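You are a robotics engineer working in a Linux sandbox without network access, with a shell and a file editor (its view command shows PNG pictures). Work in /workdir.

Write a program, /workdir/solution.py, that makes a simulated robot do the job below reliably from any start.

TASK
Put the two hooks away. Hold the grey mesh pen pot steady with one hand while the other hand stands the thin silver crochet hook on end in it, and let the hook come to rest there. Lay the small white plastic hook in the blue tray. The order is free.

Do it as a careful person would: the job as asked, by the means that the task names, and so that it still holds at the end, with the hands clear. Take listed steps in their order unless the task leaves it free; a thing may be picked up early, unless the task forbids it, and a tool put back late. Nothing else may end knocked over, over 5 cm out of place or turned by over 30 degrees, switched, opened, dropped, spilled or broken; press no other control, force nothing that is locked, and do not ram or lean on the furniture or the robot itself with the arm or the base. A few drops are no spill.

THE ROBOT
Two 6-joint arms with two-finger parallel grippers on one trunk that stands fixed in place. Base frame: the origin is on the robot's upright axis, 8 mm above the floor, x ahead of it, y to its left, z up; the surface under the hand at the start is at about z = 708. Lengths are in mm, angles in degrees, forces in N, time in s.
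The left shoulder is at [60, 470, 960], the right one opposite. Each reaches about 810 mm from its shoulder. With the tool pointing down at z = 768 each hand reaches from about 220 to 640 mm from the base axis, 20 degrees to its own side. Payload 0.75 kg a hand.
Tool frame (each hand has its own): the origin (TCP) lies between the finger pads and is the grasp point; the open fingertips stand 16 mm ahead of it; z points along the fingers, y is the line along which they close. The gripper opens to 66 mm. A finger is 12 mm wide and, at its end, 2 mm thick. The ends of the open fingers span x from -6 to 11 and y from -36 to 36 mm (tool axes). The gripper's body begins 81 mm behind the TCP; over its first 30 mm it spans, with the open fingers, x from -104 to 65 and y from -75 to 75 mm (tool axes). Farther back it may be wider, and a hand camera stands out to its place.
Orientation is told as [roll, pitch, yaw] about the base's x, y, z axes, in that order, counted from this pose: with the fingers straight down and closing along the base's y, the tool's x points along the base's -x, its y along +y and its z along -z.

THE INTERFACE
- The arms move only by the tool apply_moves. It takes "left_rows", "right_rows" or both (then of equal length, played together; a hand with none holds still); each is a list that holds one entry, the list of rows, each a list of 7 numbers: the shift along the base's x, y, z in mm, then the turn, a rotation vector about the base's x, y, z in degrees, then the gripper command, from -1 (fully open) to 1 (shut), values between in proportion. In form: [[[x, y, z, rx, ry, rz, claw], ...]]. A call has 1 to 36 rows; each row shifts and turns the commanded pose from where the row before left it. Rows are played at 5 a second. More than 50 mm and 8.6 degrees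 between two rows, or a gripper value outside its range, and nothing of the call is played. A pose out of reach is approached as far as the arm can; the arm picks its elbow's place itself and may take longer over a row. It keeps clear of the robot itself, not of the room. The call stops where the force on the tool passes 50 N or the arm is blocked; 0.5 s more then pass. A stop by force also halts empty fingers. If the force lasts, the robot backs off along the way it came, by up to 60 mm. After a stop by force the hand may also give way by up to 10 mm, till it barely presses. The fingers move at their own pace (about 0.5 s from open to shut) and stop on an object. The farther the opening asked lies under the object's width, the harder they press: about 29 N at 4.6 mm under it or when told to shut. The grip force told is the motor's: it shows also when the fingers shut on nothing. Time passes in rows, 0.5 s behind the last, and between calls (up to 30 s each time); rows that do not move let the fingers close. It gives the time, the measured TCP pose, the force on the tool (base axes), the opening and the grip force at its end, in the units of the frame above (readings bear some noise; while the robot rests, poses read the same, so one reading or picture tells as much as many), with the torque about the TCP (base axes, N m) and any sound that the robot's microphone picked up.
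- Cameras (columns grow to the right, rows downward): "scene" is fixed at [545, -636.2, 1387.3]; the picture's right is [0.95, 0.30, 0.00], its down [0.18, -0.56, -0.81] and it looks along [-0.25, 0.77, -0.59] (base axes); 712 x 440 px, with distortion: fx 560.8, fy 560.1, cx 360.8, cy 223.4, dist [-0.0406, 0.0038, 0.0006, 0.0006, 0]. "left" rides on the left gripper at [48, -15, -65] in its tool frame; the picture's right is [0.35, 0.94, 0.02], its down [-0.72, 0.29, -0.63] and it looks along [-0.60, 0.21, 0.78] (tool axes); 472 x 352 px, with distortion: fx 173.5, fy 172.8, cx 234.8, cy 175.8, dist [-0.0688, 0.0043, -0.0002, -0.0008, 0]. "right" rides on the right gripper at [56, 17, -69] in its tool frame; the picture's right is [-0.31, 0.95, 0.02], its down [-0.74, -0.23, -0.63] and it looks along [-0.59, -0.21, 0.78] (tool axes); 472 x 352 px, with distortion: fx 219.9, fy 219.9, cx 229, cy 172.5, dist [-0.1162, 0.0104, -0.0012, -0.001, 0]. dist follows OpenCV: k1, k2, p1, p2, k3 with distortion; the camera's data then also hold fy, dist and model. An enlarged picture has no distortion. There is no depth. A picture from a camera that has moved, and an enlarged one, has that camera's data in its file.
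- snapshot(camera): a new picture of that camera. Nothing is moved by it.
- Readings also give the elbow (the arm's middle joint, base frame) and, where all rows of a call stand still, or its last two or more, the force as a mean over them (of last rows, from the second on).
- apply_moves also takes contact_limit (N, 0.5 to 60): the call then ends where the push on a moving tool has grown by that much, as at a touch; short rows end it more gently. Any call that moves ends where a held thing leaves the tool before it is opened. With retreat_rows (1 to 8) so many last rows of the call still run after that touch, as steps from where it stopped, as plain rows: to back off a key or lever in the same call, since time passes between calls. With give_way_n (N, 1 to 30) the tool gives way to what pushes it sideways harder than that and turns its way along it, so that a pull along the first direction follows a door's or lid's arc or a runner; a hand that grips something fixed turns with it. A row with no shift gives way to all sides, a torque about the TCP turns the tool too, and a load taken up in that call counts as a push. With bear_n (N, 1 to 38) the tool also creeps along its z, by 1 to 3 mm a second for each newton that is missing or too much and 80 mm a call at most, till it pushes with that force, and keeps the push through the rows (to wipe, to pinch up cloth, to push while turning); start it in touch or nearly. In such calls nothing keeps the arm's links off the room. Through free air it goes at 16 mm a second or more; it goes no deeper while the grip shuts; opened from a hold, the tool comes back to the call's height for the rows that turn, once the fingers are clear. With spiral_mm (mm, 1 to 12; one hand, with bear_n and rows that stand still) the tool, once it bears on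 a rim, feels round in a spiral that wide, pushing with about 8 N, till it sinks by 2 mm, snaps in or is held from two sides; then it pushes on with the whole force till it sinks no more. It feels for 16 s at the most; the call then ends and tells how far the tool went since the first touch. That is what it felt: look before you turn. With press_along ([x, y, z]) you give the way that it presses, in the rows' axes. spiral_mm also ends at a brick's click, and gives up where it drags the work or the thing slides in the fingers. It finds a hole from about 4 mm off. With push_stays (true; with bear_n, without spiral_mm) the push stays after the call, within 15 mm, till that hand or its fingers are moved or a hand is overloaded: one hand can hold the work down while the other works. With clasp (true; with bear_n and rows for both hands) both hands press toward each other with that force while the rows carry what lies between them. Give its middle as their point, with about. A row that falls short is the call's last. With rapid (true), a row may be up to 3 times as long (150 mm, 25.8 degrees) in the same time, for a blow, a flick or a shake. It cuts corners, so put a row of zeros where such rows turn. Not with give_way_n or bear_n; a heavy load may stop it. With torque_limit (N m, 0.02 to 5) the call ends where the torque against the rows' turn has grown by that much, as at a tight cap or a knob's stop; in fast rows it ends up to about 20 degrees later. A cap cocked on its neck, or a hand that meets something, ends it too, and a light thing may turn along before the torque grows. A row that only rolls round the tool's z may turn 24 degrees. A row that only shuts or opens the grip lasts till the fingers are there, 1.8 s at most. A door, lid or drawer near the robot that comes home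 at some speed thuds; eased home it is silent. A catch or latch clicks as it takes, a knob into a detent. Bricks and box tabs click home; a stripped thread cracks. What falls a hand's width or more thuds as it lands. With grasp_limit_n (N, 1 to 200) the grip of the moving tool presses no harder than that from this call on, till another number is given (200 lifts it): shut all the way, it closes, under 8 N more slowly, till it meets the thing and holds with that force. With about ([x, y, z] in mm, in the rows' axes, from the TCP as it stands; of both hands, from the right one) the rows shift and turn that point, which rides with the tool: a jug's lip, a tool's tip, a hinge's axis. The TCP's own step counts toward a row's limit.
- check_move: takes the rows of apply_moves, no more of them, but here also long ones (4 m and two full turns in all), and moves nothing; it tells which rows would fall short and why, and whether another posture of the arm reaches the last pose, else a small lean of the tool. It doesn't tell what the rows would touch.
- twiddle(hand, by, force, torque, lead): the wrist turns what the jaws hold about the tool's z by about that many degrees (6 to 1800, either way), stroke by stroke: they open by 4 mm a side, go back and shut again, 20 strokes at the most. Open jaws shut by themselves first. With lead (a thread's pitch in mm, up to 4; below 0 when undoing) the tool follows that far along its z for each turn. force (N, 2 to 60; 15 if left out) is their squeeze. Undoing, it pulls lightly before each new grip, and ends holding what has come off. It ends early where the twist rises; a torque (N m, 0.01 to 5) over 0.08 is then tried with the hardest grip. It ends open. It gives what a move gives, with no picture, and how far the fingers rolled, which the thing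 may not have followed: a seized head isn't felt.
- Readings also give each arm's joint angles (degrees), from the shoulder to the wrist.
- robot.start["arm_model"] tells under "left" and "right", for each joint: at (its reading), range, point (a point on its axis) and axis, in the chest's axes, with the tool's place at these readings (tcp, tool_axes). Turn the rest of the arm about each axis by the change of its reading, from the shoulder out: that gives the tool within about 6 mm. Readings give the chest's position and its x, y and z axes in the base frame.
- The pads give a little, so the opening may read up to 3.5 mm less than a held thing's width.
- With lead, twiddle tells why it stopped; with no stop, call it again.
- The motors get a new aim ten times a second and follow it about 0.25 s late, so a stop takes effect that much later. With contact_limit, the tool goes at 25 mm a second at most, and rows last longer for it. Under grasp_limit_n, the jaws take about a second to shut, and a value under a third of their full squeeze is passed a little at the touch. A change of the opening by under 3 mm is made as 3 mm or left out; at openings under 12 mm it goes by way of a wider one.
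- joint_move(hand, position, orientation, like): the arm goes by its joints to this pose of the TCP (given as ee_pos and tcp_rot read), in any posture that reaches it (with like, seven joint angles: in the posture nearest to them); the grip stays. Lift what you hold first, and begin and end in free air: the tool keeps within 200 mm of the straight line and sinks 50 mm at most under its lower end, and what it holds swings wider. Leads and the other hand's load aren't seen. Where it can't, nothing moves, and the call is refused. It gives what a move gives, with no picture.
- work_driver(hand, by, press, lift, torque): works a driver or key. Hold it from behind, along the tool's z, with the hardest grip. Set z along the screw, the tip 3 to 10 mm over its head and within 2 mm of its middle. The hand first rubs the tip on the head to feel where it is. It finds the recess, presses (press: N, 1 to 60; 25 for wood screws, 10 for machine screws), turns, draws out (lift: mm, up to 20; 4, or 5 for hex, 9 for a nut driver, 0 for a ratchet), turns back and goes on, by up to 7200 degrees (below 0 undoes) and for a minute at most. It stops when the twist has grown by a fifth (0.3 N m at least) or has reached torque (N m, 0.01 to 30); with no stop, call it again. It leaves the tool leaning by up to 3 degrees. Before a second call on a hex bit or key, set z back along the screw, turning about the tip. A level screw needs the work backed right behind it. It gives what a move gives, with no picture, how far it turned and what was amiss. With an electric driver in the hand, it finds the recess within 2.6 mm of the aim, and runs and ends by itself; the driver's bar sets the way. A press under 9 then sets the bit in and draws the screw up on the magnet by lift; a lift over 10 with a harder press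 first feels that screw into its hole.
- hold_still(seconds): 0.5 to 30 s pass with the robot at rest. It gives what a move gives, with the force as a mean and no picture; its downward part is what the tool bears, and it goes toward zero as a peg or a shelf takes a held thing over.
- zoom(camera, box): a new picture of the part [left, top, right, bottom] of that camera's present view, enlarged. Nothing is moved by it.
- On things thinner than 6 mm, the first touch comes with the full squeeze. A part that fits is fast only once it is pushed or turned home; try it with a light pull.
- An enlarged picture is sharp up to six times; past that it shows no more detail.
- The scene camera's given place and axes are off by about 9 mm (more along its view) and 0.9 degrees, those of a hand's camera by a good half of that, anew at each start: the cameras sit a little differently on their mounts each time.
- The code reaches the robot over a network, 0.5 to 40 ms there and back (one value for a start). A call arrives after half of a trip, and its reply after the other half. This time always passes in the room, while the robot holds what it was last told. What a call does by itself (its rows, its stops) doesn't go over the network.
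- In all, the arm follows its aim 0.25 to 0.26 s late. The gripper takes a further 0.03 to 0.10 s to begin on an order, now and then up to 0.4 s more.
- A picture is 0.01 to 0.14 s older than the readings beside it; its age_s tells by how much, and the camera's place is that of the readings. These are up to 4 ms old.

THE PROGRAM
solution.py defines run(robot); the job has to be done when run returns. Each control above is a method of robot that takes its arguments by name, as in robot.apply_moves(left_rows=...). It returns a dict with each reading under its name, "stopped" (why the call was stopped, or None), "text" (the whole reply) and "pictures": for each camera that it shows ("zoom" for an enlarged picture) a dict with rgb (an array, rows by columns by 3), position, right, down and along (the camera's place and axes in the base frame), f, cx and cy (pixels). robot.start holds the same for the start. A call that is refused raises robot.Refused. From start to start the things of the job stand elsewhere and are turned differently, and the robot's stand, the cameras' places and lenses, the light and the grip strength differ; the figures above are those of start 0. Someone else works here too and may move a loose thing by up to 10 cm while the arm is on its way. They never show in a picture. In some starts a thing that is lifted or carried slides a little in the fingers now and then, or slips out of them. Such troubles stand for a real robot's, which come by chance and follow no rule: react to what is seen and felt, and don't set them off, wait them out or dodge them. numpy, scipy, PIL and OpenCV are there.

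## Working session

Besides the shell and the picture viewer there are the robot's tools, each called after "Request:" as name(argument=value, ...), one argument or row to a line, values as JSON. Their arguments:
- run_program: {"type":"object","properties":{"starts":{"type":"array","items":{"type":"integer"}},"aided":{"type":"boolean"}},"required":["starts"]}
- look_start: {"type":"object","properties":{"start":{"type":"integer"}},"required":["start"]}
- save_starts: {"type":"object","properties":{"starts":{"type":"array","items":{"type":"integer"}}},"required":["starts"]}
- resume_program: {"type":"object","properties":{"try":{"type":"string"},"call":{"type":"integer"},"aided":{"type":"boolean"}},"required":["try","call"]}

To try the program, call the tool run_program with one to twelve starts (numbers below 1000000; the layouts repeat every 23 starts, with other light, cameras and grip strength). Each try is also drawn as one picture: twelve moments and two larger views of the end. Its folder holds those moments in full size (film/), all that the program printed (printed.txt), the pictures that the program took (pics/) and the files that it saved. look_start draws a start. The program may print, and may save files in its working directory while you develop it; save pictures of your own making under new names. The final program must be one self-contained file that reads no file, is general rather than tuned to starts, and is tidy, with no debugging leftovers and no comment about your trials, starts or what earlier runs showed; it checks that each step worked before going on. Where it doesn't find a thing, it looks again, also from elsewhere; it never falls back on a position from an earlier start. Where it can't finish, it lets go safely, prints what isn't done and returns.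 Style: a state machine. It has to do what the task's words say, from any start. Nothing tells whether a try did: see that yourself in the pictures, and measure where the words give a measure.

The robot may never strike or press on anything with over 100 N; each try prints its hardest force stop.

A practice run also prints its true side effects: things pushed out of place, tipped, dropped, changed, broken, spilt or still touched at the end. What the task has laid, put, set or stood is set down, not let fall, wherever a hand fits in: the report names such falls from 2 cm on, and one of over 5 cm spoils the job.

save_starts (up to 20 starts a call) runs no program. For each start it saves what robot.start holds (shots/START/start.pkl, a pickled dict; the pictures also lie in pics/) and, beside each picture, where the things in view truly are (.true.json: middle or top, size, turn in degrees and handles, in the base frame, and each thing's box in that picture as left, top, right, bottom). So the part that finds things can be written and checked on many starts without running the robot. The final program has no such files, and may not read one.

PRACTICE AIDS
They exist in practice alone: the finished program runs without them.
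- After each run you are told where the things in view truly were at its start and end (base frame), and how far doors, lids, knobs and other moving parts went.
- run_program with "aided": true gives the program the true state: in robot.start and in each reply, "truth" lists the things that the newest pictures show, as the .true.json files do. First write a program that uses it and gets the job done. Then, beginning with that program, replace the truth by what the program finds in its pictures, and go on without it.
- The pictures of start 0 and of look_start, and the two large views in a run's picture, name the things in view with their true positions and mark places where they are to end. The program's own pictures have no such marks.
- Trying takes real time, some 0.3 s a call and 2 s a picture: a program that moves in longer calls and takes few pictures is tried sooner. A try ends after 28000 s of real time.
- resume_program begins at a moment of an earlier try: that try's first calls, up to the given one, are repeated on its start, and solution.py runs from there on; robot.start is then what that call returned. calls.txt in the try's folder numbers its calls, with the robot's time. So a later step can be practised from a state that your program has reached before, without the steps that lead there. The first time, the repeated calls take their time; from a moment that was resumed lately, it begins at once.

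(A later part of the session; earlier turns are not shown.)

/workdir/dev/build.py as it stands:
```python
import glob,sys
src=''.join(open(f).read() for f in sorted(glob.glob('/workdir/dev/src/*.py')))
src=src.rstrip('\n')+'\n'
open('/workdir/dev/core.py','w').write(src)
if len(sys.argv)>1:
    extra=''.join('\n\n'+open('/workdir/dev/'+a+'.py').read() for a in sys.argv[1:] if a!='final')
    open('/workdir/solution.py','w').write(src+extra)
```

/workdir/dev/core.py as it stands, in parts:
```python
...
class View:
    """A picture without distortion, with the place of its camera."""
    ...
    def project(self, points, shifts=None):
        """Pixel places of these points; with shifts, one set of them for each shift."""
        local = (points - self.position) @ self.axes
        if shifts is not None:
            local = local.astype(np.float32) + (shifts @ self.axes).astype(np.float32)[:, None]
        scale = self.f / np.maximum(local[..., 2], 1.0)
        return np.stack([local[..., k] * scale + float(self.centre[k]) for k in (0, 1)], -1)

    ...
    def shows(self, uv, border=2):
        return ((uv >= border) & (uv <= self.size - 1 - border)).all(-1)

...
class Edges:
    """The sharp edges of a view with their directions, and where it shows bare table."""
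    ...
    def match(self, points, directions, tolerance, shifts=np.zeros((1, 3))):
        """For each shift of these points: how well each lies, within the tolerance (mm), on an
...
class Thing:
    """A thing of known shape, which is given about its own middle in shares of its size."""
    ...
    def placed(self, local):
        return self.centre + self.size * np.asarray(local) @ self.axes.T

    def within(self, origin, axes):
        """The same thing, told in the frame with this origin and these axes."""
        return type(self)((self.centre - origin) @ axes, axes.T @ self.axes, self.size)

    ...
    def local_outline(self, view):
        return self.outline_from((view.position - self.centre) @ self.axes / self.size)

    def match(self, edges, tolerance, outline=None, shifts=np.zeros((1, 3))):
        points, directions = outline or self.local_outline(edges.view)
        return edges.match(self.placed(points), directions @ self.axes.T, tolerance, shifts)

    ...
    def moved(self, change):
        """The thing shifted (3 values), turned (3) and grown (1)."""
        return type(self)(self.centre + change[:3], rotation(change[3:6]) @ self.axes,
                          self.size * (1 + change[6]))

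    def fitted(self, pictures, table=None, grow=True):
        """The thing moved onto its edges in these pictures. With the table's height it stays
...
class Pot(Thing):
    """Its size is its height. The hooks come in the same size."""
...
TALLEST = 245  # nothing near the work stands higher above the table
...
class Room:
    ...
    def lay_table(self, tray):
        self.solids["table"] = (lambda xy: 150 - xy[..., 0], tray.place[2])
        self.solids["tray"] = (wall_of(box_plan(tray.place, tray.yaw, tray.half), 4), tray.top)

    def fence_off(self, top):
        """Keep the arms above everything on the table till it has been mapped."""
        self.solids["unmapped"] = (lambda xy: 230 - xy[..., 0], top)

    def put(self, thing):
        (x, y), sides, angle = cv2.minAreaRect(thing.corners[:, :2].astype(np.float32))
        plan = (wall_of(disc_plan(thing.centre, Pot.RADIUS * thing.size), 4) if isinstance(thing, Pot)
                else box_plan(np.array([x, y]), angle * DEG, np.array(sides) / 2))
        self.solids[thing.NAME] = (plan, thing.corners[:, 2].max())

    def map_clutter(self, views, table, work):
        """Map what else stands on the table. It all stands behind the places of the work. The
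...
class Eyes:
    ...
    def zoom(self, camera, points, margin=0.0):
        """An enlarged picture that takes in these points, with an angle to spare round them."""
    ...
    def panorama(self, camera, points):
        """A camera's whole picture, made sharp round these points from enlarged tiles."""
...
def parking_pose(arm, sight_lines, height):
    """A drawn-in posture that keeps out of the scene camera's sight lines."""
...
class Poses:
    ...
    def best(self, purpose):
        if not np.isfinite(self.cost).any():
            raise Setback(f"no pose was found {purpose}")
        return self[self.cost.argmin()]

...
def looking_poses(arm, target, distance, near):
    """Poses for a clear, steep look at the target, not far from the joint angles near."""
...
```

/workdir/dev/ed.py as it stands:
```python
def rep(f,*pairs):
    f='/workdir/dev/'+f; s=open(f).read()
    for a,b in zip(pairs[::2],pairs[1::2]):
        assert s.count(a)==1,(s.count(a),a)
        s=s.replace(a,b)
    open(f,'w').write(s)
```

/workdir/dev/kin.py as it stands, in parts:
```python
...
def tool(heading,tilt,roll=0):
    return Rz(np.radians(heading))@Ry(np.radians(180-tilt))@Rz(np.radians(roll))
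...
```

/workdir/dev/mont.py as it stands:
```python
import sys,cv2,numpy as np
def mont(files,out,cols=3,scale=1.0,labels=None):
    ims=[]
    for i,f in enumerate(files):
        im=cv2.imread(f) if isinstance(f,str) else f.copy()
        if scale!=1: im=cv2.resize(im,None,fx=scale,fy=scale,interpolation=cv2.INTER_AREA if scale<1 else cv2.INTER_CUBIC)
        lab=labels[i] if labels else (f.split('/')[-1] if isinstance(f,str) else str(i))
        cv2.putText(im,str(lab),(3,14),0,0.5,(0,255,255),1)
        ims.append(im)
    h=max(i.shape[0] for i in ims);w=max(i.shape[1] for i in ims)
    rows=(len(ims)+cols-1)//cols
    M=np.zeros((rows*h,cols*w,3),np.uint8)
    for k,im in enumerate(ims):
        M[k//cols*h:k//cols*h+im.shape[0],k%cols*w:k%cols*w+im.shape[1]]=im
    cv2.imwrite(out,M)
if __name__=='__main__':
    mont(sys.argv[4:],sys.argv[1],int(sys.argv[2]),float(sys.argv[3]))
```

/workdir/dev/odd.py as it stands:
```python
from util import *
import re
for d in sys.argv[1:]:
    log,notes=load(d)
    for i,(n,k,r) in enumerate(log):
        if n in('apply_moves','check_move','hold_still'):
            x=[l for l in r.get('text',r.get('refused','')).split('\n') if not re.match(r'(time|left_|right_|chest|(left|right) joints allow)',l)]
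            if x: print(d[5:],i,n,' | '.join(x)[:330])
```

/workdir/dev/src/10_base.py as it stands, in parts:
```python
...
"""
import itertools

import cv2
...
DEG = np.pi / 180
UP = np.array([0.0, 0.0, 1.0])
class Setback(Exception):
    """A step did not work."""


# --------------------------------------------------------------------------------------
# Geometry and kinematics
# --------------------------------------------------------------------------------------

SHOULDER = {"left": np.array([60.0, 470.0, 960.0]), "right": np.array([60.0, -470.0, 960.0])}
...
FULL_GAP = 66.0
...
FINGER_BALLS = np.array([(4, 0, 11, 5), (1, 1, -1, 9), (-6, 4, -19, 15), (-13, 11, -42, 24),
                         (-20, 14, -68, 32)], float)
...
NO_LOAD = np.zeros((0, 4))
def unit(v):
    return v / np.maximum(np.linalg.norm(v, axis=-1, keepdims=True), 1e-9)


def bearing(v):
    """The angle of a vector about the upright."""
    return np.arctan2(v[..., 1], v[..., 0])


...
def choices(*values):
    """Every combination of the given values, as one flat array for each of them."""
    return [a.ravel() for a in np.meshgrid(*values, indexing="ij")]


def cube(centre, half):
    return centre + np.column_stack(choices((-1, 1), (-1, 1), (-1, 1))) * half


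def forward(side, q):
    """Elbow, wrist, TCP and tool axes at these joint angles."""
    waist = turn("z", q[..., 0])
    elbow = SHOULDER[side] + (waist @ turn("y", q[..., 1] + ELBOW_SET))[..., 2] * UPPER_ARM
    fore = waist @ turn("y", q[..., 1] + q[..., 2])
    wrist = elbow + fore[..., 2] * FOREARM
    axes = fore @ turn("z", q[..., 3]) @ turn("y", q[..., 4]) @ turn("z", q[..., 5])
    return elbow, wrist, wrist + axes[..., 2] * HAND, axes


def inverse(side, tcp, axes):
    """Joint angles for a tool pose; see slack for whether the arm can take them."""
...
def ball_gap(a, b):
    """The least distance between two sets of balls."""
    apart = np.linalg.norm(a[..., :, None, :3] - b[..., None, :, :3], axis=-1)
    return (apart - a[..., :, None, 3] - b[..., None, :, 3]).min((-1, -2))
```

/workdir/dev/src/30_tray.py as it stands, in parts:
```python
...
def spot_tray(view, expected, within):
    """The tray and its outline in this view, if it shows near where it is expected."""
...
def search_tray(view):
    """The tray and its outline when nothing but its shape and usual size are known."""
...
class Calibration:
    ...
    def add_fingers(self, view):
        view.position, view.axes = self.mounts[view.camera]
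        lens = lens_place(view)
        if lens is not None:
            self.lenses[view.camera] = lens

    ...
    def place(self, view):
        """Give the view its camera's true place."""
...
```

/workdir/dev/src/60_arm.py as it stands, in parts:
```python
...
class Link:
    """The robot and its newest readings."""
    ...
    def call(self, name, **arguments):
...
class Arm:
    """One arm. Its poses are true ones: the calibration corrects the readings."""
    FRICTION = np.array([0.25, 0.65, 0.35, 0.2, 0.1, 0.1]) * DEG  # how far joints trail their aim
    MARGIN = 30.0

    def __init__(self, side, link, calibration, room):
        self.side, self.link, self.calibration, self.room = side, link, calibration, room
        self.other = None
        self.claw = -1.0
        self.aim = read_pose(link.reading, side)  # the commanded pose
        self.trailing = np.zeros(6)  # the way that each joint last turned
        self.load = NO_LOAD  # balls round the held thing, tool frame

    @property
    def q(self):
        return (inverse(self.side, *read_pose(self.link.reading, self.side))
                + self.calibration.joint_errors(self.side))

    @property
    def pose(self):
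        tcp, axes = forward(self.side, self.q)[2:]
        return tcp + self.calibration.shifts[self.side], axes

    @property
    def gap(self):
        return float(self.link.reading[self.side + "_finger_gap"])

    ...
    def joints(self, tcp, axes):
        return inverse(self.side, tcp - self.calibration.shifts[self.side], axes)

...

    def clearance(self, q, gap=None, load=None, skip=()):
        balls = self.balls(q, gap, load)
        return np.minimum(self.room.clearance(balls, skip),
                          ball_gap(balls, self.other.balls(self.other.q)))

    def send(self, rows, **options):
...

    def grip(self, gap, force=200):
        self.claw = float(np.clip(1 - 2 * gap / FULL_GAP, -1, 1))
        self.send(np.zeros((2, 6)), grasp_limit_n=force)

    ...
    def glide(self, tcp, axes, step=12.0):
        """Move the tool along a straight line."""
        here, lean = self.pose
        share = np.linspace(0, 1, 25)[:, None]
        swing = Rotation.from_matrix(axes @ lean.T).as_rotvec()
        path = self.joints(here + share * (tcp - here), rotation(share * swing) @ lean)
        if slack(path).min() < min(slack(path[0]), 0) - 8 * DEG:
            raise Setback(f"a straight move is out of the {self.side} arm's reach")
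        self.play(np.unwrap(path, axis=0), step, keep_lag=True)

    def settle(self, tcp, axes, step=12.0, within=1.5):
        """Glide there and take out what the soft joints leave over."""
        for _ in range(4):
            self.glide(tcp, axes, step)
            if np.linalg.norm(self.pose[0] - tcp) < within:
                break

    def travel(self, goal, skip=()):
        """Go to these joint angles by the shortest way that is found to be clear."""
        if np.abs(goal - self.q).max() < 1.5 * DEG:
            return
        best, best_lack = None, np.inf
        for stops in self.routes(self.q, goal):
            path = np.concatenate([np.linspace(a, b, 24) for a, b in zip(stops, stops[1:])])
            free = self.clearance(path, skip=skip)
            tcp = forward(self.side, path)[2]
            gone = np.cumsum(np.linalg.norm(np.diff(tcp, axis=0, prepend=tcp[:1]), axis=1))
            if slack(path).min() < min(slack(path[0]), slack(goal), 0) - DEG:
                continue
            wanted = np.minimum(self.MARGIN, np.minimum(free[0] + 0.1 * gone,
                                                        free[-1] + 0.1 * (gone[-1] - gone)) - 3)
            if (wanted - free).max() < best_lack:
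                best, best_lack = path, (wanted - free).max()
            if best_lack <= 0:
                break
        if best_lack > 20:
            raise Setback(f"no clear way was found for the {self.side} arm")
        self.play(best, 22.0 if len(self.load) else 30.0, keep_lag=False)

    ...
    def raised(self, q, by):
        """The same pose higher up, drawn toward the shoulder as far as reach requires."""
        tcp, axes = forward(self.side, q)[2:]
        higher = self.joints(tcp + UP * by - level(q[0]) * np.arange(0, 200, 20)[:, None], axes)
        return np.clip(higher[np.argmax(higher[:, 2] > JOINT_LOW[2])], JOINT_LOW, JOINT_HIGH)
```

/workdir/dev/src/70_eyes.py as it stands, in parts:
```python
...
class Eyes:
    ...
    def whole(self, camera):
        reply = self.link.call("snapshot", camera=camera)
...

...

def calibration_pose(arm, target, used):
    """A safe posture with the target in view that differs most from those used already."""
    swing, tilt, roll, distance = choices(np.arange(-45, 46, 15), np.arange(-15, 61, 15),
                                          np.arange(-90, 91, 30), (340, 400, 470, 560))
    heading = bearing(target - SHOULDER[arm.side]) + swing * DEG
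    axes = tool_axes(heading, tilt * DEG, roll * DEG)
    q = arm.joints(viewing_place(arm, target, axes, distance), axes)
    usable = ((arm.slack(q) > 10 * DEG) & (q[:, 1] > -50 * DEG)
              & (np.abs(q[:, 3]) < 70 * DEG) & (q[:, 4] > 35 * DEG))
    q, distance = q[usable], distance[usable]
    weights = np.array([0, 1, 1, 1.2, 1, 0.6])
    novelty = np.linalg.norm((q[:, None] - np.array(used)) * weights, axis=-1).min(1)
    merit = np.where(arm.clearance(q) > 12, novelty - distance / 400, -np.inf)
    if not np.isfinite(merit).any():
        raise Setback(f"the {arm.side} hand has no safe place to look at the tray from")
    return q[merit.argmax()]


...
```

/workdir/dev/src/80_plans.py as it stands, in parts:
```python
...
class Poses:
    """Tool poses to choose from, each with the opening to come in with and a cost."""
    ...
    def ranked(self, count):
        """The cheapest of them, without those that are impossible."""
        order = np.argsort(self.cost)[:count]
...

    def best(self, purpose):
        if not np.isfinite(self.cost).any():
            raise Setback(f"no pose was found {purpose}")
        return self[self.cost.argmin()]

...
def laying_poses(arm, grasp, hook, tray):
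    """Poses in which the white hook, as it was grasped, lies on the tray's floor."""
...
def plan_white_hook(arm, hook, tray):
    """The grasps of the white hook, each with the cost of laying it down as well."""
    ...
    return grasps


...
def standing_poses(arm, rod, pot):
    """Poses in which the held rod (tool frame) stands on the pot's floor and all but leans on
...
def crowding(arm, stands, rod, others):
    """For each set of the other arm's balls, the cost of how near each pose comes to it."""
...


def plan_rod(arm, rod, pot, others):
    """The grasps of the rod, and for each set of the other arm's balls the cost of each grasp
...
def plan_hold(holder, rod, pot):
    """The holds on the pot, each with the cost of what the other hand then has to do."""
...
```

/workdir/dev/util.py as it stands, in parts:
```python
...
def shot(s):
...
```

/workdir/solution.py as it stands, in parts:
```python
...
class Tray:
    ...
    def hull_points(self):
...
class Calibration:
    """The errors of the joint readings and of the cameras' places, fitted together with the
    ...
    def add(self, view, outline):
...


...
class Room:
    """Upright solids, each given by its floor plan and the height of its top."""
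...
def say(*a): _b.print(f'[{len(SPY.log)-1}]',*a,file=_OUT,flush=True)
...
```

View /workdir/start0/pics/000_scene.png

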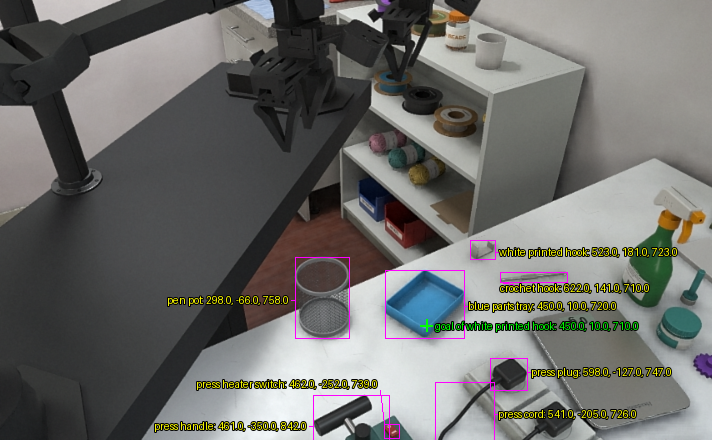

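```bash
cd /workdir/dev && python3 - <<'EOF'
from ed import rep
rep('src/10_base.py','import itertools\n','import enum\nimport itertools\n',
'''def forward(side, q):''','''def places_round(centre, reach, step=3.0):
    """A level grid of places within reach of the centre."""
    offsets = np.column_stack(choices(*[np.arange(-reach, reach + 1, step)] * 2, [0.0]))
    return centre + offsets[np.linalg.norm(offsets, axis=1) <= reach]


def forward(side, q):''')
rep('src/60_arm.py',
'''    @property
    def push(self):
        """The upward force on the tool."""
        return float(self.link.reading[self.side + "_force"][2])

''','',
'''    MARGIN = 30.0
''','',
'''    def travel(self, goal, skip=()):
        """Go to these joint angles by the shortest way that is found to be clear."""''',
'''    def touch_down(self, tcp, beyond):
        """Sink in small steps toward this place, and no more than beyond under it, till
        something holds the tool up. Tells whether anything did."""
        lag = 0.0
        while lag < 3 and self.pose[0][2] > tcp[2] - beyond:
            here = self.pose[0]
            self.send([[*np.clip((tcp - here)[:2] / 3, -0.8, 0.8), -2.5, 0, 0, 0]])
            lag = max(lag + 2.1 - (here[2] - self.pose[0][2]), 0)
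        if lag >= 3:
            self.send([[0, 0, 3, 0, 0, 0]])
        return lag >= 3

    def rise(self, by):
        tcp, axes = self.pose
        self.glide(tcp + UP * by, axes)

    def travel(self, goal, margin=30.0):
        """Go to these joint angles by the shortest way that is found to be clear."""''',
'self.clearance(path, skip=skip)','self.clearance(path)',
'''np.minimum(self.MARGIN, np.minimum(free[0] + 0.1 * gone,
                                                        free[-1]''','''np.minimum(margin, np.minimum(free[0] + 0.1 * gone,
                                                   free[-1]''',
'''    def clearance(self, q, gap=None, load=None, skip=()):
        balls = self.balls(q, gap, load)
        return np.minimum(self.room.clearance(balls, skip),
                          ball_gap(balls, self.other.balls(self.other.q)))
''','''    def clearance(self, q):
        balls = self.balls(q)
        return np.minimum(self.room.clearance(balls), ball_gap(balls, self.other.balls(self.other.q)))

    def sees(self, view, points):
        """Which of these points show in the hand camera's view and not behind the fingers."""
        fingers = self.balls(self.q)[:2 * len(FINGER_BALLS)]
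        rays = unit(points - view.position)[:, None]
        aside = np.linalg.norm(np.cross(rays, fingers[:, :3] - view.position), axis=-1)
        return view.shows(view.project(points)) & (aside > 0.8 * fingers[:, 3]).all(1)
''',
'higher = self.joints(tcp + UP * by','higher = inverse(self.side, tcp + UP * by')
EOF
cat > src/85_scout.py <<'EOF'
# --------------------------------------------------------------------------------------
# Keeping track of the things
# --------------------------------------------------------------------------------------

LIKELY, CONFIRMED, SURE = 0.33, 0.45, 0.5  # scores of a find
WORKSPACE = np.array([420.0, 100.0, 800.0])  # where to look as long as nothing has been seen


class Scout:
    """Looks for the things, from the scene camera and with both hands, and notes their places."""

    def __init__(self, eyes, room):
        self.eyes, self.arms, self.room = eyes, eyes.arms, room
        self.tray = None
        self.things = {}
        self.misses = []  # finds that a close look did not bear out
        self.postures = {side: [arm.q] for side, arm in self.arms.items()}
        room.fence_off(WORKSPACE[2] + TALLEST)

    @property
    def middle(self):
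        return self.tray.place if self.tray else WORKSPACE

    def work_area(self, step):
        places = places_round(self.middle, 490, step)
        away = np.min([np.linalg.norm((places - at)[:, :2], axis=1) for at in SHOULDER.values()], 0)
        return places[(places[:, 0] > 190) & (places[:, 0] < 720) & (away < 760)]

    def note(self, thing):
        self.things[type(thing)] = thing
        self.room.put(thing)
        return thing

    def note_tray(self, tray):
        self.tray = tray
        self.room.lay_table(tray)

    def park(self, arm):
        sight_lines = self.eyes.sight_lines(self.work_area(70))
        arm.travel(parking_pose(arm, sight_lines, max(self.middle[2] + 200, 960)))

    def overlook(self, arm, target):
        """Bring a hand camera to a new place high above the target. Tells whether it got there."""
        try:
            self.postures[arm.side].append(overlooking_pose(arm, target, self.postures[arm.side]))
            arm.travel(self.postures[arm.side][-1])
        except NoWay:
            return False
        arm.rest()
        return True

    def outlooks(self):
        """Cameras to search from, one after the other; the hands' are brought into place."""
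        yield "scene"
        for side, aside in (("left", 170), ("right", -170), ("left", 300), ("left", 0)):
            if self.overlook(self.arms[side], self.middle + [-40, aside, 0]):
                yield side
                self.park(self.arms[side])

    def follow_tray(self, camera):
        """Look whether the tray is still at its place, or near. Tells whether it was seen."""
        view = self.eyes.zoom(camera, cube(self.tray.place, np.array([150, 150, 0])))
        tray = spot_tray(view, self.tray, 130)[0]
        if tray is not None:
            self.note_tray(tray)
        return tray is not None

    def find(self, kind, edges, places, stances):
        sizes = [self.things[Pot].size] if Pot in self.things else np.arange(82, 118, 4)
        return kind.search(edges, places, sizes, stances, grow=kind is Pot)

    def examine(self, camera, thing, reach):
        """The best find of the thing's kind near it, in an enlarged picture."""
        spread = np.linalg.norm((thing.corners - thing.centre)[:, :2], axis=1).max() + reach + 12
        ring = thing.centre + spread * Pot.AROUND
        half = UP * (thing.centre[2] - thing.bottom)
        view = self.eyes.zoom(camera, np.vstack([ring - half, ring + half]))
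        places = places_round(np.array([*thing.centre[:2], self.middle[2]]), reach)
        finds = self.find(type(thing), Edges(view), places, len(thing.STANCES))
        return finds[0] if finds else thing.moved(np.zeros(7))

    def trust(self, find):
        return find.score - 0.15 * sum(np.linalg.norm(find.centre - miss.centre) < 20
                                       for miss in self.misses if type(miss) is type(find))

    def search(self, kinds):
        """Find these kinds of things on the table, from as many outlooks as it takes. Returns
        the kinds that were not found."""
        trust = dict.fromkeys(kinds, LIKELY)

        def consider(find):
            if self.trust(find) > trust[type(find)]:
                trust[type(find)] = self.trust(find)
                self.note(find)

        tray_seen = False
        for camera in self.outlooks():
            tray_seen = tray_seen or self.follow_tray(camera)
            edges = None
            for kind in kinds:
                if trust[kind] < SURE and kind in self.things:
                    consider(self.examine(camera, self.things[kind], 15))
                for stances in sorted({1, len(kind.STANCES)}):
                    if trust[kind] < SURE:
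                        edges = edges or Edges(self.eyes.panorama(camera, self.work_area(40)))
                        for find in distinct(self.find(kind, edges, self.work_area(3), stances))[:3]:
                            consider(self.examine(camera, find, 6))
            if tray_seen and all(value >= SURE for value in trust.values()):
                break
        return [kind for kind in kinds if trust[kind] <= LIKELY]

    def confirm(self, arm, kind, near):
        """Look at a thing closely with the hand, from a posture not far from near."""
        thing = self.things[kind]
        look = looking_poses(arm, thing.centre, 230.0, near).best(f"to look at the {kind.NAME}")
        arm.travel(arm.joints(look.tcp, look.axes))
        arm.rest()
        find = self.examine(arm.side, thing, 24)
        if find.score < CONFIRMED:
            self.misses.append(thing)
            raise Setback(f"the {kind.NAME} is not where it was seen")
        return self.note(find)

    def last_look(self, arm, kind):
        """The thing as the hand sees it from just above, where parts of it are out of sight."""
        thing = self.things[kind]
        edges = Edges(self.eyes.zoom(arm.side, thing.corners, 8 * DEG))
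        find = thing.fitted([edges], self.middle[2], grow=False)
        outline = find.local_outline(edges.view)
        seen = arm.sees(edges.view, find.placed(outline[0]))
        find.score = find.match(edges, 0.7, outline)[0, seen].sum() / max(seen.sum(), len(seen) / 4)
        if find.score < LIKELY:
            raise Setback(f"the {kind.NAME} is no longer under the hand")
        return self.note(find)


def distinct(finds):
    """The finds that have no better one close by."""
    return [find for k, find in enumerate(finds)
            if all(np.linalg.norm(find.centre - better.centre) > 30 for better in finds[:k])]


EOF
python3 - <<'EOF'
import sys; sys.path.insert(0,'/workdir/dev')
from util import *
bad=[]
for n in range(40):
    st=shot(n); T=thing(st,'blue parts tray','top'); r=[]
    for c in('scene','left','right'):
        t,o=search_tray(View(c,st['pictures'][c])); r.append(None if t is None else int(np.linalg.norm(t.place-T['top'])) if T else -1)
    bad.append((n,*r))
print(bad)
EOF
```

```text
[(0, 143, 82, 63), (1, 21, 17, 94), (2, 35, 14, 26), (3, 8, 17, 2), (4, 104, 64, 59), (5, 34, 34, None), (6, 75, None, None), (7, 50, 21, None), (8, 59, 65, 57), (9, 13, 17, 7), (10, 7, 22, 26), (11, 7, 17, 121), (12, 27, 18, 12), (13, 48, 28, 28), (14, 58, 40, 29), (15, 89, 33, 35), (16, 59, 39, 27), (17, 40, 37, 22), (18, 103, 34, None), (19, 68, 36, 31), (20, 19, 26, 17), (21, 92, 28, 20), (22, 14, 8, None), (23, 115, 53, 44), (24, 29, 10, 12), (25, 34, 22, 31), (26, 33, 7, 19), (27, 129, 72, None), (28, 42, 39, 16), (29, 84, 46, 361), (30, 54, 29, 54), (31, 83, 37, 45), (32, 9, 23, 10), (33, 19, 24, 59), (34, 11, 5, None), (35, 19, 24, 17), (36, 28, 45, 18), (37, 39, 23, 112), (38, 94, 41, 34), (39, 83, 44, None)]
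```

```bash
cd /workdir/dev && python3 - <<'EOF'
from ed import rep
rep('src/10_base.py','''    """A step did not work."""
''','''    """A step did not work."""


class NoWay(Setback):
    """No pose or path was found for a step, so nothing has been moved."""
''')
rep('src/60_arm.py','raise Setback(f"no clear way','raise NoWay(f"no clear way','raise Setback(f"a straight move','raise NoWay(f"a straight move',
'''    def grip(self, gap, force=200):''','''    def rest(self):
        self.send(np.zeros((1, 6)))

    def grip(self, gap, force=200):''')
rep('src/70_eyes.py','def calibration_pose','def overlooking_pose','raise Setback(f"the {arm.side} hand has no safe place to look at the tray from")','raise NoWay(f"the {arm.side} hand has no safe place to look from")')
rep('src/80_plans.py','raise Setback(f"no pose','raise NoWay(f"no pose')
EOF
cat > src/90_job.py <<'EOF'
# --------------------------------------------------------------------------------------
# The job
# --------------------------------------------------------------------------------------

State = enum.Enum("State", "FIND_TRAY CALIBRATE SURVEY PICK_WHITE LAY_WHITE HOLD_POT PICK_ROD "
                           "STAND_ROD RELEASE_POT CHECK RECOVER GIVE_UP DONE")


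class Job:
    """A state machine: each state is a method that does its step and returns the next state."""
    MOST_SETBACKS = 10

    def __init__(self, robot):
        self.link, self.calibration, self.room = Link(robot), Calibration(robot.start), Room()
        self.arms = {side: Arm(side, self.link, self.calibration, self.room)
                     for side in ("right", "left")}
        self.holder, self.worker = self.arms.values()
        self.holder.other, self.worker.other = self.worker, self.holder
        self.eyes = Eyes(self.link, self.calibration, self.arms)
        self.scout = Scout(self.eyes, self.room)
        self.things = self.scout.things
        self.overviews = []
        self.to_do = [WhiteHook, CrochetHook]
        self.held = {}  # for each arm: the thing as it lay, and the pose in which it was grasped
        self.setbacks = []

    def run(self):
        state = State.FIND_TRAY
        while state is not State.DONE:
            try:
                state = getattr(self, state.name.lower())()
            except Setback as setback:
                self.setbacks.append(setback)
                state = State.RECOVER if len(self.setbacks) < self.MOST_SETBACKS else State.GIVE_UP

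    def find_tray(self):
        calibration = self.calibration
        calibration.sightings.clear()
        for arm in self.arms.values():
            self.scout.park(arm)
        for camera in self.scout.outlooks():
            tray = search_tray(self.eyes.whole(camera))[0]
            if tray is not None:
                calibration.tray = tray
                if self.sight_tray(self.eyes.zoom(camera, tray.hull_points(), 2 * DEG)):
                    return State.CALIBRATE
        raise Setback("the blue tray was not found")

    def sight_tray(self, view, within=90):
        calibration = self.calibration
        tray, outline = spot_tray(view, calibration.tray, within)
        if tray is not None:
            calibration.add(view, outline)
            self.scout.note_tray(calibration.tray)
            doubt = 50 if len(calibration.sightings) == 1 else 0
            self.room.fence_off(calibration.tray.place[2] + TALLEST + doubt)
        return tray is not None

    def calibrate(self):
        calibration = self.calibration
        for side in self.arms if not self.setbacks else ():
            view = calibration.place(self.eyes.first[side])
            tray, outline = search_tray(view)
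            if tray is not None and np.linalg.norm(tray.place - calibration.tray.place) < 180:
                calibration.add(view, outline)
        for side, arm in self.arms.items():
            sighted = 0
            for _ in range(9):
                if sighted < 5 and self.scout.overlook(arm, calibration.tray.place):
                    self.overviews.append(self.eyes.whole(side))
                    if side not in calibration.lenses:
                        calibration.add_fingers(self.eyes.whole(side))
                    margin = (9 if sighted < 2 else 5) * DEG
                    sighted += self.sight_tray(self.eyes.zoom(side, calibration.tray.hull_points(), margin))
            self.scout.park(arm)
            if sighted < 2:
                raise Setback(f"the {side} hand could not see the tray")
        return State.SURVEY

    def survey(self):
        for arm in self.arms.values():
            self.scout.park(arm)
        missing = self.scout.search([Pot, *self.to_do])
        if missing:
            raise Setback(f"the {missing[0].NAME} was not found")
        work = [self.scout.tray.place, *(thing.centre for thing in self.things.values())]
        self.room.map_clutter([self.calibration.place(view) for view in self.overviews],
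                              self.scout.middle[2], work)
        return State.PICK_WHITE if WhiteHook in self.to_do else State.HOLD_POT

    def reach_for(self, arm, kind, plan, height):
        """Bring the open hand over a thing, looking at it on the way. Returns the grasp."""
        purpose = f"to grasp the {kind.NAME}"
        arm.grip(FULL_GAP)
        grasp = plan(self.things[kind]).best(purpose)
        thing = self.scout.confirm(arm, kind, arm.joints(grasp.tcp + UP * height, grasp.axes))
        grasp = plan(thing).best(purpose)
        arm.travel(arm.joints(grasp.tcp + UP * height, grasp.axes))
        arm.settle(grasp.tcp + UP * height, grasp.axes, within=3)
        seen = self.scout.last_look(arm, kind)
        swing = seen.axes @ thing.axes.T
        grasp.tcp, grasp.axes = seen.centre + swing @ (grasp.tcp - thing.centre), swing @ grasp.axes
        arm.grip(grasp.gap)
        arm.settle(grasp.tcp + UP * (height - 12), grasp.axes)
        return grasp

    def close_on(self, arm, kind, force):
        arm.grip(0, force)
        if not 1.5 < arm.gap < 22:
            raise Setback(f"the fingers did not close on the {kind.NAME}")
        self.held[arm] = self.things[kind], Poses(*arm.pose, arm.gap + 18, 0.0)

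    def lift(self, arm, by):
        thing, grasp = self.held[arm]
        del self.room.solids[thing.NAME]
        arm.load = thing.within(grasp.tcp, grasp.axes).balls()
        arm.rise(by)
        self.check_hold(arm)

    def check_hold(self, arm):
        if arm.gap < 1.5:
            raise Setback(f"the {self.held[arm][0].NAME} has left the fingers")

    def let_go(self, arm):
        self.held.pop(arm, None)
        arm.load = NO_LOAD
        arm.grip(arm.gap + 18)

    def pick_white(self):
        arm = self.worker
        grasp = self.reach_for(arm, WhiteHook, lambda hook: plan_white_hook(arm, hook, self.scout.tray), 45)
        arm.settle(grasp.tcp, grasp.axes, step=6, within=2.5)
        self.close_on(arm, WhiteHook, 20)
        self.lift(arm, self.scout.tray.top - self.scout.middle[2] + 14)
        return State.LAY_WHITE

    def lay_white(self):
        arm = self.worker
        hook, grasp = self.held[arm]
        for _ in range(4):
            tray = self.scout.tray
            pose = laying_poses(arm, grasp, hook, tray).best("to lay the white hook in the tray")
            above = pose.tcp + UP * (tray.top - tray.floor[2] + 14)
            arm.travel(arm.joints(above, pose.axes), margin=8)
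            arm.settle(above, pose.axes, within=3)
            self.check_hold(arm)
            if not (self.scout.follow_tray(arm.side) or self.scout.follow_tray("scene")):
                raise Setback("the tray is not under the hand")
            if np.linalg.norm(self.scout.tray.place - tray.place) < 8:
                break
        arm.glide(pose.tcp + UP * 9, pose.axes, step=6)
        if not arm.touch_down(pose.tcp, 12):
            raise Setback("the white hook did not meet the tray's floor")
        self.let_go(arm)
        arm.rise(55)
        self.to_do.remove(WhiteHook)
        return State.SURVEY

    def hold_pot(self):
        arm = self.holder
        grasp = self.reach_for(arm, Pot, lambda pot: plan_hold(arm, self.things[CrochetHook], pot), 35)
        arm.settle(grasp.tcp, grasp.axes, step=6, within=2)
        self.close_on(arm, Pot, 7)
        return State.PICK_ROD

    def pick_rod(self):
        arm, others = self.worker, [self.holder.balls(self.holder.q)]

        def plan(rod):
            grasps, costs = plan_rod(arm, rod, self.things[Pot], others)
            grasps.cost = costs[0]
            return grasps

        grasp = self.reach_for(arm, CrochetHook, plan, 35)
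        arm.glide(grasp.tcp + UP * 8, grasp.axes, step=6)
        if not arm.touch_down(grasp.tcp, 14):
            raise Setback("the fingers did not meet the table")
        self.close_on(arm, CrochetHook, 200)
        self.lift(arm, 35)
        return State.STAND_ROD

    def stand_rod(self):
        arm, pot = self.worker, self.things[Pot]
        rod, grasp = self.held[arm]
        rod = rod.within(grasp.tcp, grasp.axes)
        stands = standing_poses(arm, rod, pot).ranked(60)
        stands.cost += crowding(arm, stands, rod, [self.holder.balls(self.holder.q)])[0]
        pose = stands.best("to stand the crochet hook in the pot")
        above = pose.tcp + UP * (pot.size + 15)
        arm.travel(arm.joints(above, pose.axes))
        arm.settle(above, pose.axes, within=3)
        self.check_hold(arm)
        self.check_hold(self.holder)
        self.peek("above")
        arm.glide(pose.tcp + UP * 14, pose.axes, step=8)
        if not arm.touch_down(pose.tcp, 10):
            self.peek("no floor")
        self.peek("down")
        self.let_go(arm)
        self.link.call("hold_still", seconds=1)
        tcp, axes = arm.pose
        arm.glide(tcp - 25 * axes[:, 2] + UP * 25, axes, step=6)
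        self.link.call("hold_still", seconds=3)
        self.to_do.remove(CrochetHook)
        return State.RELEASE_POT

    def peek(self, tag):
        pass

    def release_pot(self):
        self.scout.park(self.worker)
        self.let_go(self.holder)
        self.holder.rise(45)
        return State.CHECK

    def check(self):
        for arm in self.arms.values():
            self.scout.park(arm)
        return State.DONE

    def recover(self):
        return State.GIVE_UP

    def give_up(self):
        print("Not done:", self.setbacks[-1])
        return State.DONE


def run(robot):
    Job(robot).run()
EOF
cat > trace.py <<'EOF'
# ---- development tracing (not part of the final program)
_NAMES={Pot:'pen pot',CrochetHook:'crochet hook',WhiteHook:'white printed hook'}
def _truth(name,key='centre'):
    for e in reversed(SPY.log):
        for t in e[2].get('truth') or []:
            if t['name']==name and key in t: return t
def _err(th):
    t=_truth(_NAMES[type(th)]); return '' if t is None else f'err {th.centre-t["centre"]}'
def _show(x):
    if isinstance(x,Thing): return f'<{x.NAME} {x.centre} yaw{bearing(x.axes[:,0])/DEG:.0f} up{x.axes[2]} s{x.size:.1f} sc{x.score:.2f} {_err(x)}>'
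    if isinstance(x,Arm): return x.side
    if isinstance(x,type): return x.__name__
    if isinstance(x,Poses): return f'<pose {x.tcp} z{x.axes[:,2]} gap{x.gap:.0f} cost{x.cost:.1f}>'
    if isinstance(x,View): return x.camera
    return str(x)
def _trace(cls,name,after=None):
    f=getattr(cls,name,None)
    if f is None: return
    def g(s,*a,**k):
        try: r=f(s,*a,**k)
        except Setback as e:
            say('!!',name,*map(_show,a),'->',type(e).__name__,e); raise
        say(name,*map(_show,a),'->',_show(r),after(s,*a) if after else ''); note(name,args=[x for x in a if isinstance(x,(Thing,str))],result=r if isinstance(r,Thing) else None)
        return r
    setattr(cls,name,g)
Thing.__reduce__=lambda s:(dict,(dict(s.__dict__,kind=type(s).__name__),))
def _state(s):
    note('calib',errors=s.calibration.errors,tray=s.calibration.tray.values if s.calibration.tray else None)
    return f'=========== t={s.link.reading["time"]}'
for _s in State: _trace(Job,_s.name.lower(),_state)
def _tray(s,*a):
    t=_truth('blue parts tray','top'); tr=s.tray if isinstance(s,Scout) else s.scout.tray
    return '' if tr is None else f'{tr.place} L{tr.length:.1f}'+('' if t is None else f' err {tr.floor-t["top"]}')
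_trace(Job,'sight_tray',_tray); _trace(Scout,'sight_tray',_tray); _trace(Scout,'follow_tray',_tray)
for _n in('examine','confirm','last_look','search','rod_in_pot','hook_in_tray','in_hand'): _trace(Scout,_n)
_trace(Job,'reach_for',lambda s,a,*r:f'q{a.q/DEG}'); _trace(Job,'close_on',lambda s,a,*r:f'gap {a.gap} at {a.pose[0]}')
_trace(Poses,'best')
_td=Arm.touch_down
def _td2(s,tcp,*a,**k):
    n=len(SPY.log); r=_td(s,tcp,*a,**k); z=[e[2][s.side+'_ee_pos'][2] for e in SPY.log[n-1:] if s.side+'_ee_pos' in e[2]]
    say('touch_down',r,'off',s.pose[0]-tcp,'steps',-np.diff(z),'F',np.array([e[2][s.side+'_force'][2] for e in SPY.log[n:] if s.side+'_force' in e[2]])); return r
Arm.touch_down=_td2
def _peek(s,tag):
    c=s.things[Pot].mouth+UP*30
    s.eyes.zoom('scene',cube(c,np.array([70,70,130]))); note('peek '+tag); s.eyes.whole(s.worker.side); note('peek '+tag); s.eyes.whole(s.holder.side); note('peek '+tag)
    if s.worker in s.held:
        rod,g=s.held[s.worker]; h=rod.within(g.tcp,g.axes); tcp,ax=s.worker.pose
        say('peek',tag,'rod',tcp+ax@h.centre,_truth('crochet hook'),_truth('pen pot'))
Job.peek=_peek
EOF
python3 build.py devlog trace && python3 -c "
import ast;ast.parse(open('/workdir/solution.py').read())" && cd .. && python3 -m pyflakes solution.py 2>&1 | head
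```

```text
python3.13: No module named pyflakes
```

Request:
run_program(
  starts=[1],
  aided=true,
)

```text
start 1: the program ran to its end; ended at 259 s after 171 calls; force stops 0; side effects: none; picture: runs/011_start1/film.png
truly, at the start (base frame, mm): pen pot middle [465.0, -125.0, 857.0], turned -134.0 degrees; crochet hook middle [370.0, 457.0, 806.0], turned -132.0 degrees; pot top [465.0, -125.0, 807.0], turned -134.0 degrees; white printed hook middle [319.0, 211.0, 819.0], turned 62.0 degrees; blue parts tray top [442.0, 162.0, 806.0], turned -93.0 degrees; blue parts tray middle [442.0, 162.0, 817.0], turned -3.0 degrees; kitchen scale tare button middle [579.0, 232.0, 823.0], slid to -0.0 (shut 0.0, open 2.0); plate cleaner bottle middle [587.0, 540.0, 922.0], turned -135.0 degrees; plate cleaner bottle trigger middle [610.0, 563.0, 993.0], turned to -0.0 degrees (shut 0.0, open 20.0); press heater switch middle [625.0, -82.0, 838.0], turned to -12.0 degrees (shut -12.0, open 12.0); kitchen scale middle [654.0, 310.0, 812.0], turned -77.0 degrees; press cord middle [654.0, 17.0, 824.0]; press handle middle [699.0, -164.0, 954.0], slid to -0.0 (shut 0.0, open 47.0); press plug middle [641.0, 125.0, 847.0], turned 2.0 degrees; insert press middle [688.0, -143.0, 916.0], turned 2.0 degrees; brass insert middle [624.0, -272.0, 826.0], slid to 0.0 (shut 0.0, open 6.0)
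truly, at the end (base frame, mm): pen pot middle [468.0, -130.0, 857.0], turned -143.0 degrees; crochet hook middle [489.0, -116.0, 874.0], turned -174.0 degrees; pot top [468.0, -130.0, 807.0], turned -143.0 degrees; white printed hook middle [442.0, 159.0, 823.0], turned 62.0 degrees; blue parts tray top [442.0, 162.0, 806.0], turned -93.0 degrees; blue parts tray middle [442.0, 162.0, 817.0], turned -3.0 degrees; kitchen scale tare button middle [579.0, 232.0, 823.0], slid to -0.0 (shut 0.0, open 2.0); plate cleaner bottle middle [587.0, 540.0, 922.0], turned -135.0 degrees
truly, parts that move: kitchen scale tare button slides from 0 (shut) to 2 (open) mm: -0 at the start, -0 to -0 on the way, -0 at the end; plate cleaner bottle trigger turns from 0 (shut) to 20 (open) degrees: -0 at the start, -0 to -0 on the way, -0 at the end; press heater switch turns from -12 (shut) to 12 (open) degrees: -12 at the start, -12 to -12 on the way, -12 at the end; press handle slides from 0 (shut) to 47 (open) mm: -0 at the start, -0 to -0 on the way, -0 at the end; brass insert slides from 0 (shut) to 6 (open) mm: 0 at the start, 0 to 0 on the way, 0 at the end; dryer start key slides from 0 (shut) to 2 (open) mm: -0 at the start, -0 to -0 on the way, -0 at the end; dryer lid turns from 0 (shut) to 100 (open) degrees: -0 at the start, -0 to -0 on the way, -0 at the end
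```

```bash
cd /workdir && cut -c1-330 runs/011_start1/out.txt; python3 dev/odd.py runs/011_start1; cat runs/011_start1/printed.txt
```

```text
[4] sight_tray scene -> True [438.5 165.4 826.8] L127.0 err [-3.5  3.4 23.8]
[4] find_tray -> State.CALIBRATE =========== t=8.2
[8] sight_tray right -> True [440.6 162.  801.7] L129.7 err [-1.4  0.  -1.4]
[12] sight_tray right -> True [442.  162.2 800.6] L130.4 err [ 0.   0.2 -2.4]
[16] sight_tray right -> True [442.1 162.2 801. ] L130.2 err [ 0.1  0.2 -2. ]
[20] sight_tray right -> True [442.1 162.1 801.1] L130.3 err [ 0.1  0.1 -1.9]
[24] sight_tray right -> True [442.4 162.4 800.8] L130.5 err [ 0.4  0.4 -2.2]
[29] sight_tray left -> True [443.  161.8 802. ] L130.4 err [ 1.  -0.2 -1. ]
[34] sight_tray left -> True [443.5 162.9 801.6] L130.8 err [ 1.5  0.9 -1.4]
[39] sight_tray left -> True [443.  162.7 802. ] L130.5 err [ 1.   0.7 -1. ]
[43] sight_tray left -> True [442.5 163.1 802.2] L130.4 err [ 0.5  1.1 -0.8]
[47] sight_tray left -> True [442.5 162.9 802.1] L130.4 err [ 0.5  0.9 -0.9]
[48] calibrate -> State.SURVEY =========== t=109.7
[50] follow_tray scene -> True [442.5 162.9 802.1] L130.3 err [ 0.5  0.9 -0.9]
[58] examine scene <pen pot [ 466.5 -121.7  857.5] yaw0 up[0. 0. 1.] s110.6 sc0.67 err [1.5 3.3 0.5]> 6 -> <pen pot [ 466.5 -121.9  857.7] yaw0 up[0. 0. 1.] s111.2 sc0.77 err [1.5 3.1 0.7]> 
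[59] examine scene <pen pot [500.4 -94.8 853.3] yaw0 up[0. 0. 1.] s102.4 sc0.40 err [35.4 30.2 -3.7]> 6 -> <pen pot [ 486.8 -107.2  855.6] yaw0 up[0. 0. 1.] s106.9 sc0.49 err [21.8 17.8 -1.4]> 
[60] examine scene <pen pot [461.  174.3 848.6] yaw0 up[0. 0. 1.] s92.9 sc0.38 err [ -4.  299.3  -8.4]> 6 -> <pen pot [471.1 164.4 860.4] yaw0 up[0. 0. 1.] s116.6 sc0.40 err [  6.1 289.4   3.4]> 
[61] examine scene <white hook [321.3 210.8 818.8] yaw62 up[0. 0. 1.] s111.2 sc0.51 err [ 2.3 -0.2 -0.2]> 6 -> <white hook [321.8 211.1 818.8] yaw62 up[0. 0. 1.] s111.2 sc0.70 err [ 2.8  0.1 -0.2]> 
[62] examine scene <white hook [448.8 254.4 818.8] yaw-3 up[0. 0. 1.] s111.2 sc0.21 err [129.8  43.4  -0.2]> 6 -> <white hook [436.  254.2 812.3] yaw176 up[-0.3  0.  -1. ] s111.2 sc0.22 err [117.   43.2  -6.7]> 
[63] examine scene <white hook [350.4 464.4 818.8] yaw-11 up[0. 0. 1.] s111.2 sc0.19 err [ 31.4 253.4  -0.2]> 6 -> <white hook [347.  464.  812.3] yaw161 up[-0.3  0.  -1. ] s111.2 sc0.46 err [ 28.  253.   -6.7]> 
[64] examine scene <crochet hook [372.4 458.4 804.8] yaw-12 up[0. 0. 1.] s111.2 sc0.43 err [ 2.4  1.4 -1.2]> 6 -> <crochet hook [373.  457.6 804.8] yaw-12 up[0. 0. 1.] s111.2 sc0.68 err [ 3.   0.6 -1.2]> 
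[65] examine scene <crochet hook [438.4 242.4 804.8] yaw171 up[0. 0. 1.] s111.2 sc0.22 err [  68.4 -214.6   -1.2]> 6 -> <crochet hook [441.7 239.7 804.8] yaw-10 up[0. 0. 1.] s111.2 sc0.27 err [  71.7 -217.3   -1.2]> 
[66] examine scene <crochet hook [540.7 268.6 804.8] yaw104 up[0. 0. 1.] s111.2 sc0.18 err [ 170.7 -188.4   -1.2]> 6 -> <crochet hook [539.1 273.8 804.8] yaw-77 up[0. 0. 1.] s111.2 sc0.30 err [ 169.1 -183.2   -1.2]> 
[66] search [<class '<run_path>.Pot'>, <class '<run_path>.WhiteHook'>, <class '<run_path>.CrochetHook'>] -> [] 
[66] survey -> State.PICK_WHITE =========== t=110.6
[67] best to grasp the white hook -> <pose [314.7 188.5 831.8] z[ 0. -0. -1.] gap24 cost0.5> 
[67] best to look at the white hook -> <pose [289.2 194.8 967.6] z[ 0. -0. -1.] gap66 cost0.6> 
[70] examine left <white hook [321.8 211.1 818.8] yaw62 up[0. 0. 1.] s111.2 sc0.70 err [ 2.8  0.1 -0.2]> 24 -> <white hook [318.2 211.5 818.8] yaw62 up[0. 0. 1.] s111.2 sc0.65 err [-0.8  0.5 -0.2]> 
[70] confirm left WhiteHook [-0.8  0.2  1.9  0.   1.  -0.3] -> <white hook [318.2 211.5 818.8] yaw62 up[0. 0. 1.] s111.2 sc0.65 err [-0.8  0.5 -0.2]> 
[70] best to grasp the white hook -> <pose [311.1 188.9 831.8] z[ 0. -0. -1.] gap24 cost0.5> 
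[73] last_look left WhiteHook -> <white hook [318.3 211.5 818.8] yaw62 up[0. 0. 1.] s111.2 sc0.71 err [-0.7  0.5 -0.2]> 
[76] reach_for left WhiteHook <function Job.pick_white.<locals>.<lambda> at 0x7f747d413740> 45 -> <pose [311.3 188.9 831.8] z[ 0. -0. -1.] gap24 cost0.5> q[-48.7  14.1 110.6   0.4  55.1 -20.9]
[78] close_on left WhiteHook 20 -> None gap 3.4 at [309.3 190.  830.5]
[79] pick_white -> State.LAY_WHITE =========== t=146.4
[79] best to lay the white hook in the tray -> <pose [433.6 141.4 833.5] z[-0.  0. -1.] gap21 cost0.0> 
[82] follow_tray left -> True [441.6 162.7 802.1] L130.2 err [-0.4  0.7 -0.9]
[90] touch_down True off [-0.8 -2.1  0.7] steps [ 2.   1.9  2.7  3.5  0.4 -0.  -0. ] F [ 4.4  4.9  5.8  5.4 10.2 15.  11.9]
[92] lay_white -> State.SURVEY =========== t=160.0
[95] follow_tray scene -> True [442.6 162.8 802.1] L130.3 err [ 0.6  0.8 -0.9]
[96] examine scene <pen pot [ 466.5 -121.9  857.7] yaw0 up[0. 0. 1.] s111.2 sc0.77 err [1.5 3.1 0.7]> 15 -> <pen pot [ 466.7 -121.6  857.7] yaw0 up[0. 0. 1.] s111.2 sc0.77 err [1.7 3.4 0.7]> 
[97] examine scene <crochet hook [373.  457.6 804.8] yaw-12 up[0. 0. 1.] s111.2 sc0.68 err [ 3.   0.6 -1.2]> 15 -> <crochet hook [373.  457.8 804.8] yaw-12 up[0. 0. 1.] s111.2 sc0.65 err [ 3.   0.8 -1.2]> 
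[97] search [<class '<run_path>.Pot'>, <class '<run_path>.CrochetHook'>] -> [] 
[97] survey -> State.HOLD_POT =========== t=165.4
[98] best to grasp the pen pot -> <pose [ 497.6 -151.9  919.4] z[ 0.4  0.4 -0.9] gap28 cost4.9> 
[98] best to look at the pen pot -> <pose [ 436.8 -139.9 1010.9] z[ 0.1  0.1 -1. ] gap66 cost1.5> 
[101] examine right <pen pot [ 466.7 -121.6  857.7] yaw0 up[0. 0. 1.] s111.2 sc0.77 err [1.7 3.4 0.7]> 24 -> <pen pot [ 463.2 -125.2  856.9] yaw0 up[0. 0. 1.] s109.6 sc0.81 err [-1.8 -0.2 -0.1]> 
[101] confirm right Pot [ 0.6  0.3  1.5  0.1  0.7 -0.3] -> <pen pot [ 463.2 -125.2  856.9] yaw0 up[0. 0. 1.] s109.6 sc0.81 err [-1.8 -0.2 -0.1]> 
[101] best to grasp the pen pot -> <pose [ 437.7 -160.2  915.3] z[-0.2  0.2 -0.9] gap28 cost4.8> 
[107] last_look right Pot -> <pen pot [ 468.3 -125.8  856.9] yaw0 up[0. 0. 1.] s109.6 sc0.33 err [ 3.3 -0.8 -0.1]> 
[112] reach_for right Pot <function Job.hold_pot.<locals>.<lambda> at 0x7f747d4123e0> 35 -> <pose [ 442.8 -160.7  915.3] z[-0.2  0.2 -0.9] gap28 cost4.8> q[31.1 31.9 68.8 19.5 84.8 73.4]
[114] close_on right Pot 7 -> None gap 4.6 at [ 441.6 -162.2  913.6]
[114] hold_pot -> State.PICK_ROD =========== t=190.0
[115] best to grasp the crochet hook -> <pose [318.9 471.2 821.3] z[ 0.2 -0.2 -1. ] gap26 cost4.4> 
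[115] best to look at the crochet hook -> <pose [318.2 456.6 947.8] z[ 0.1 -0.1 -1. ] gap66 cost1.5> 
[118] examine left <crochet hook [373.  457.8 804.8] yaw-12 up[0. 0. 1.] s111.2 sc0.65 err [ 3.   0.8 -1.2]> 24 -> <crochet hook [370.1 456.8 804.7] yaw-13 up[0. 0. 1.] s109.6 sc0.57 err [ 0.1 -0.2 -1.3]> 
[118] confirm left CrochetHook [ 0.2 -0.2  2.6 -0.4  0.6  0.7] -> <crochet hook [370.1 456.8 804.7] yaw-13 up[0. 0. 1.] s109.6 sc0.57 err [ 0.1 -0.2 -1.3]> 
[118] best to grasp the crochet hook -> <pose [429.3 441.1 819.9] z[-0.1  0.1 -1. ] gap26 cost4.4> 
[121] last_look left CrochetHook -> <crochet hook [371.2 459.4 804.7] yaw-12 up[0. 0. 1.] s109.6 sc0.71 err [ 1.2  2.4 -1.3]> 
[126] reach_for left CrochetHook <function Job.pick_rod.<locals>.plan at 0x7f747d413ce0> 35 -> <pose [430.7 445.2 819.9] z[-0.1  0.1 -1. ] gap26 cost4.4> q[ -8.3  20.  107.2   8.2  60.9  -1.6]
[135] touch_down True off [-0.1  0.8 -0.8] steps [ 2.4  2.7  4.1  1.5  2.2  0.1  0.1 -0. ] F [ 5.7  6.1  6.   6.6  8.  10.5 16.4 13.7]
[136] close_on left CrochetHook 200 -> None gap 8.7 at [430.2 443.4 818.1]
[137] pick_rod -> State.STAND_ROD =========== t=212.1
[137] best to stand the crochet hook in the pot -> <pose [493.1 -95.5 934.2] z[ 0.3 -1.  -0.1] gap22 cost1.6> 
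[146] peek above rod [ 489.9 -114.  1000.1] {'name': 'crochet hook', 'centre': [489.0, -116.0, 1001.0], 'size': [72.0, 123.0, 6.0], 'yaw': -168.0, 'tilt': 94, 'foot_top_z': [932.0, 1071.0]} {'name': 'pen pot', 'centre': [468.0, -130.0, 858.0], 'size': [90.0, 90.0, 110.0], 'yaw': -143.0, 'tilt': 0, 'foot_top_z': [803.0, 912.0]}
[160] touch_down True off [-0.5 -1.3 -1.7] steps [ 5.7  5.6  2.9  3.2  2.4  2.2  2.2  2.5  2.9  1.2  0.1  0.4 -0. ] F [4.9 5.5 4.9 5.6 4.6 6.  6.1 5.5 5.5 6.7 8.2 7.2 4.5]
[163] peek down rod [ 488.1 -116.5  873.2] {'name': 'crochet hook', 'centre': [486.0, -118.0, 875.0], 'size': [72.0, 123.0, 6.0], 'yaw': -175.0, 'tilt': 95, 'foot_top_z': [805.0, 944.0]} {'name': 'pen pot', 'centre': [468.0, -130.0, 857.0], 'size': [90.0, 90.0, 110.0], 'yaw': -143.0, 'tilt': 0, 'foot_top_z': [803.0, 912.0]}
[167] stand_rod -> State.RELEASE_POT =========== t=246.3
[170] release_pot -> State.CHECK =========== t=254.9
[171] check -> State.DONE =========== t=259.4
[171] real 278 cpu 35
```

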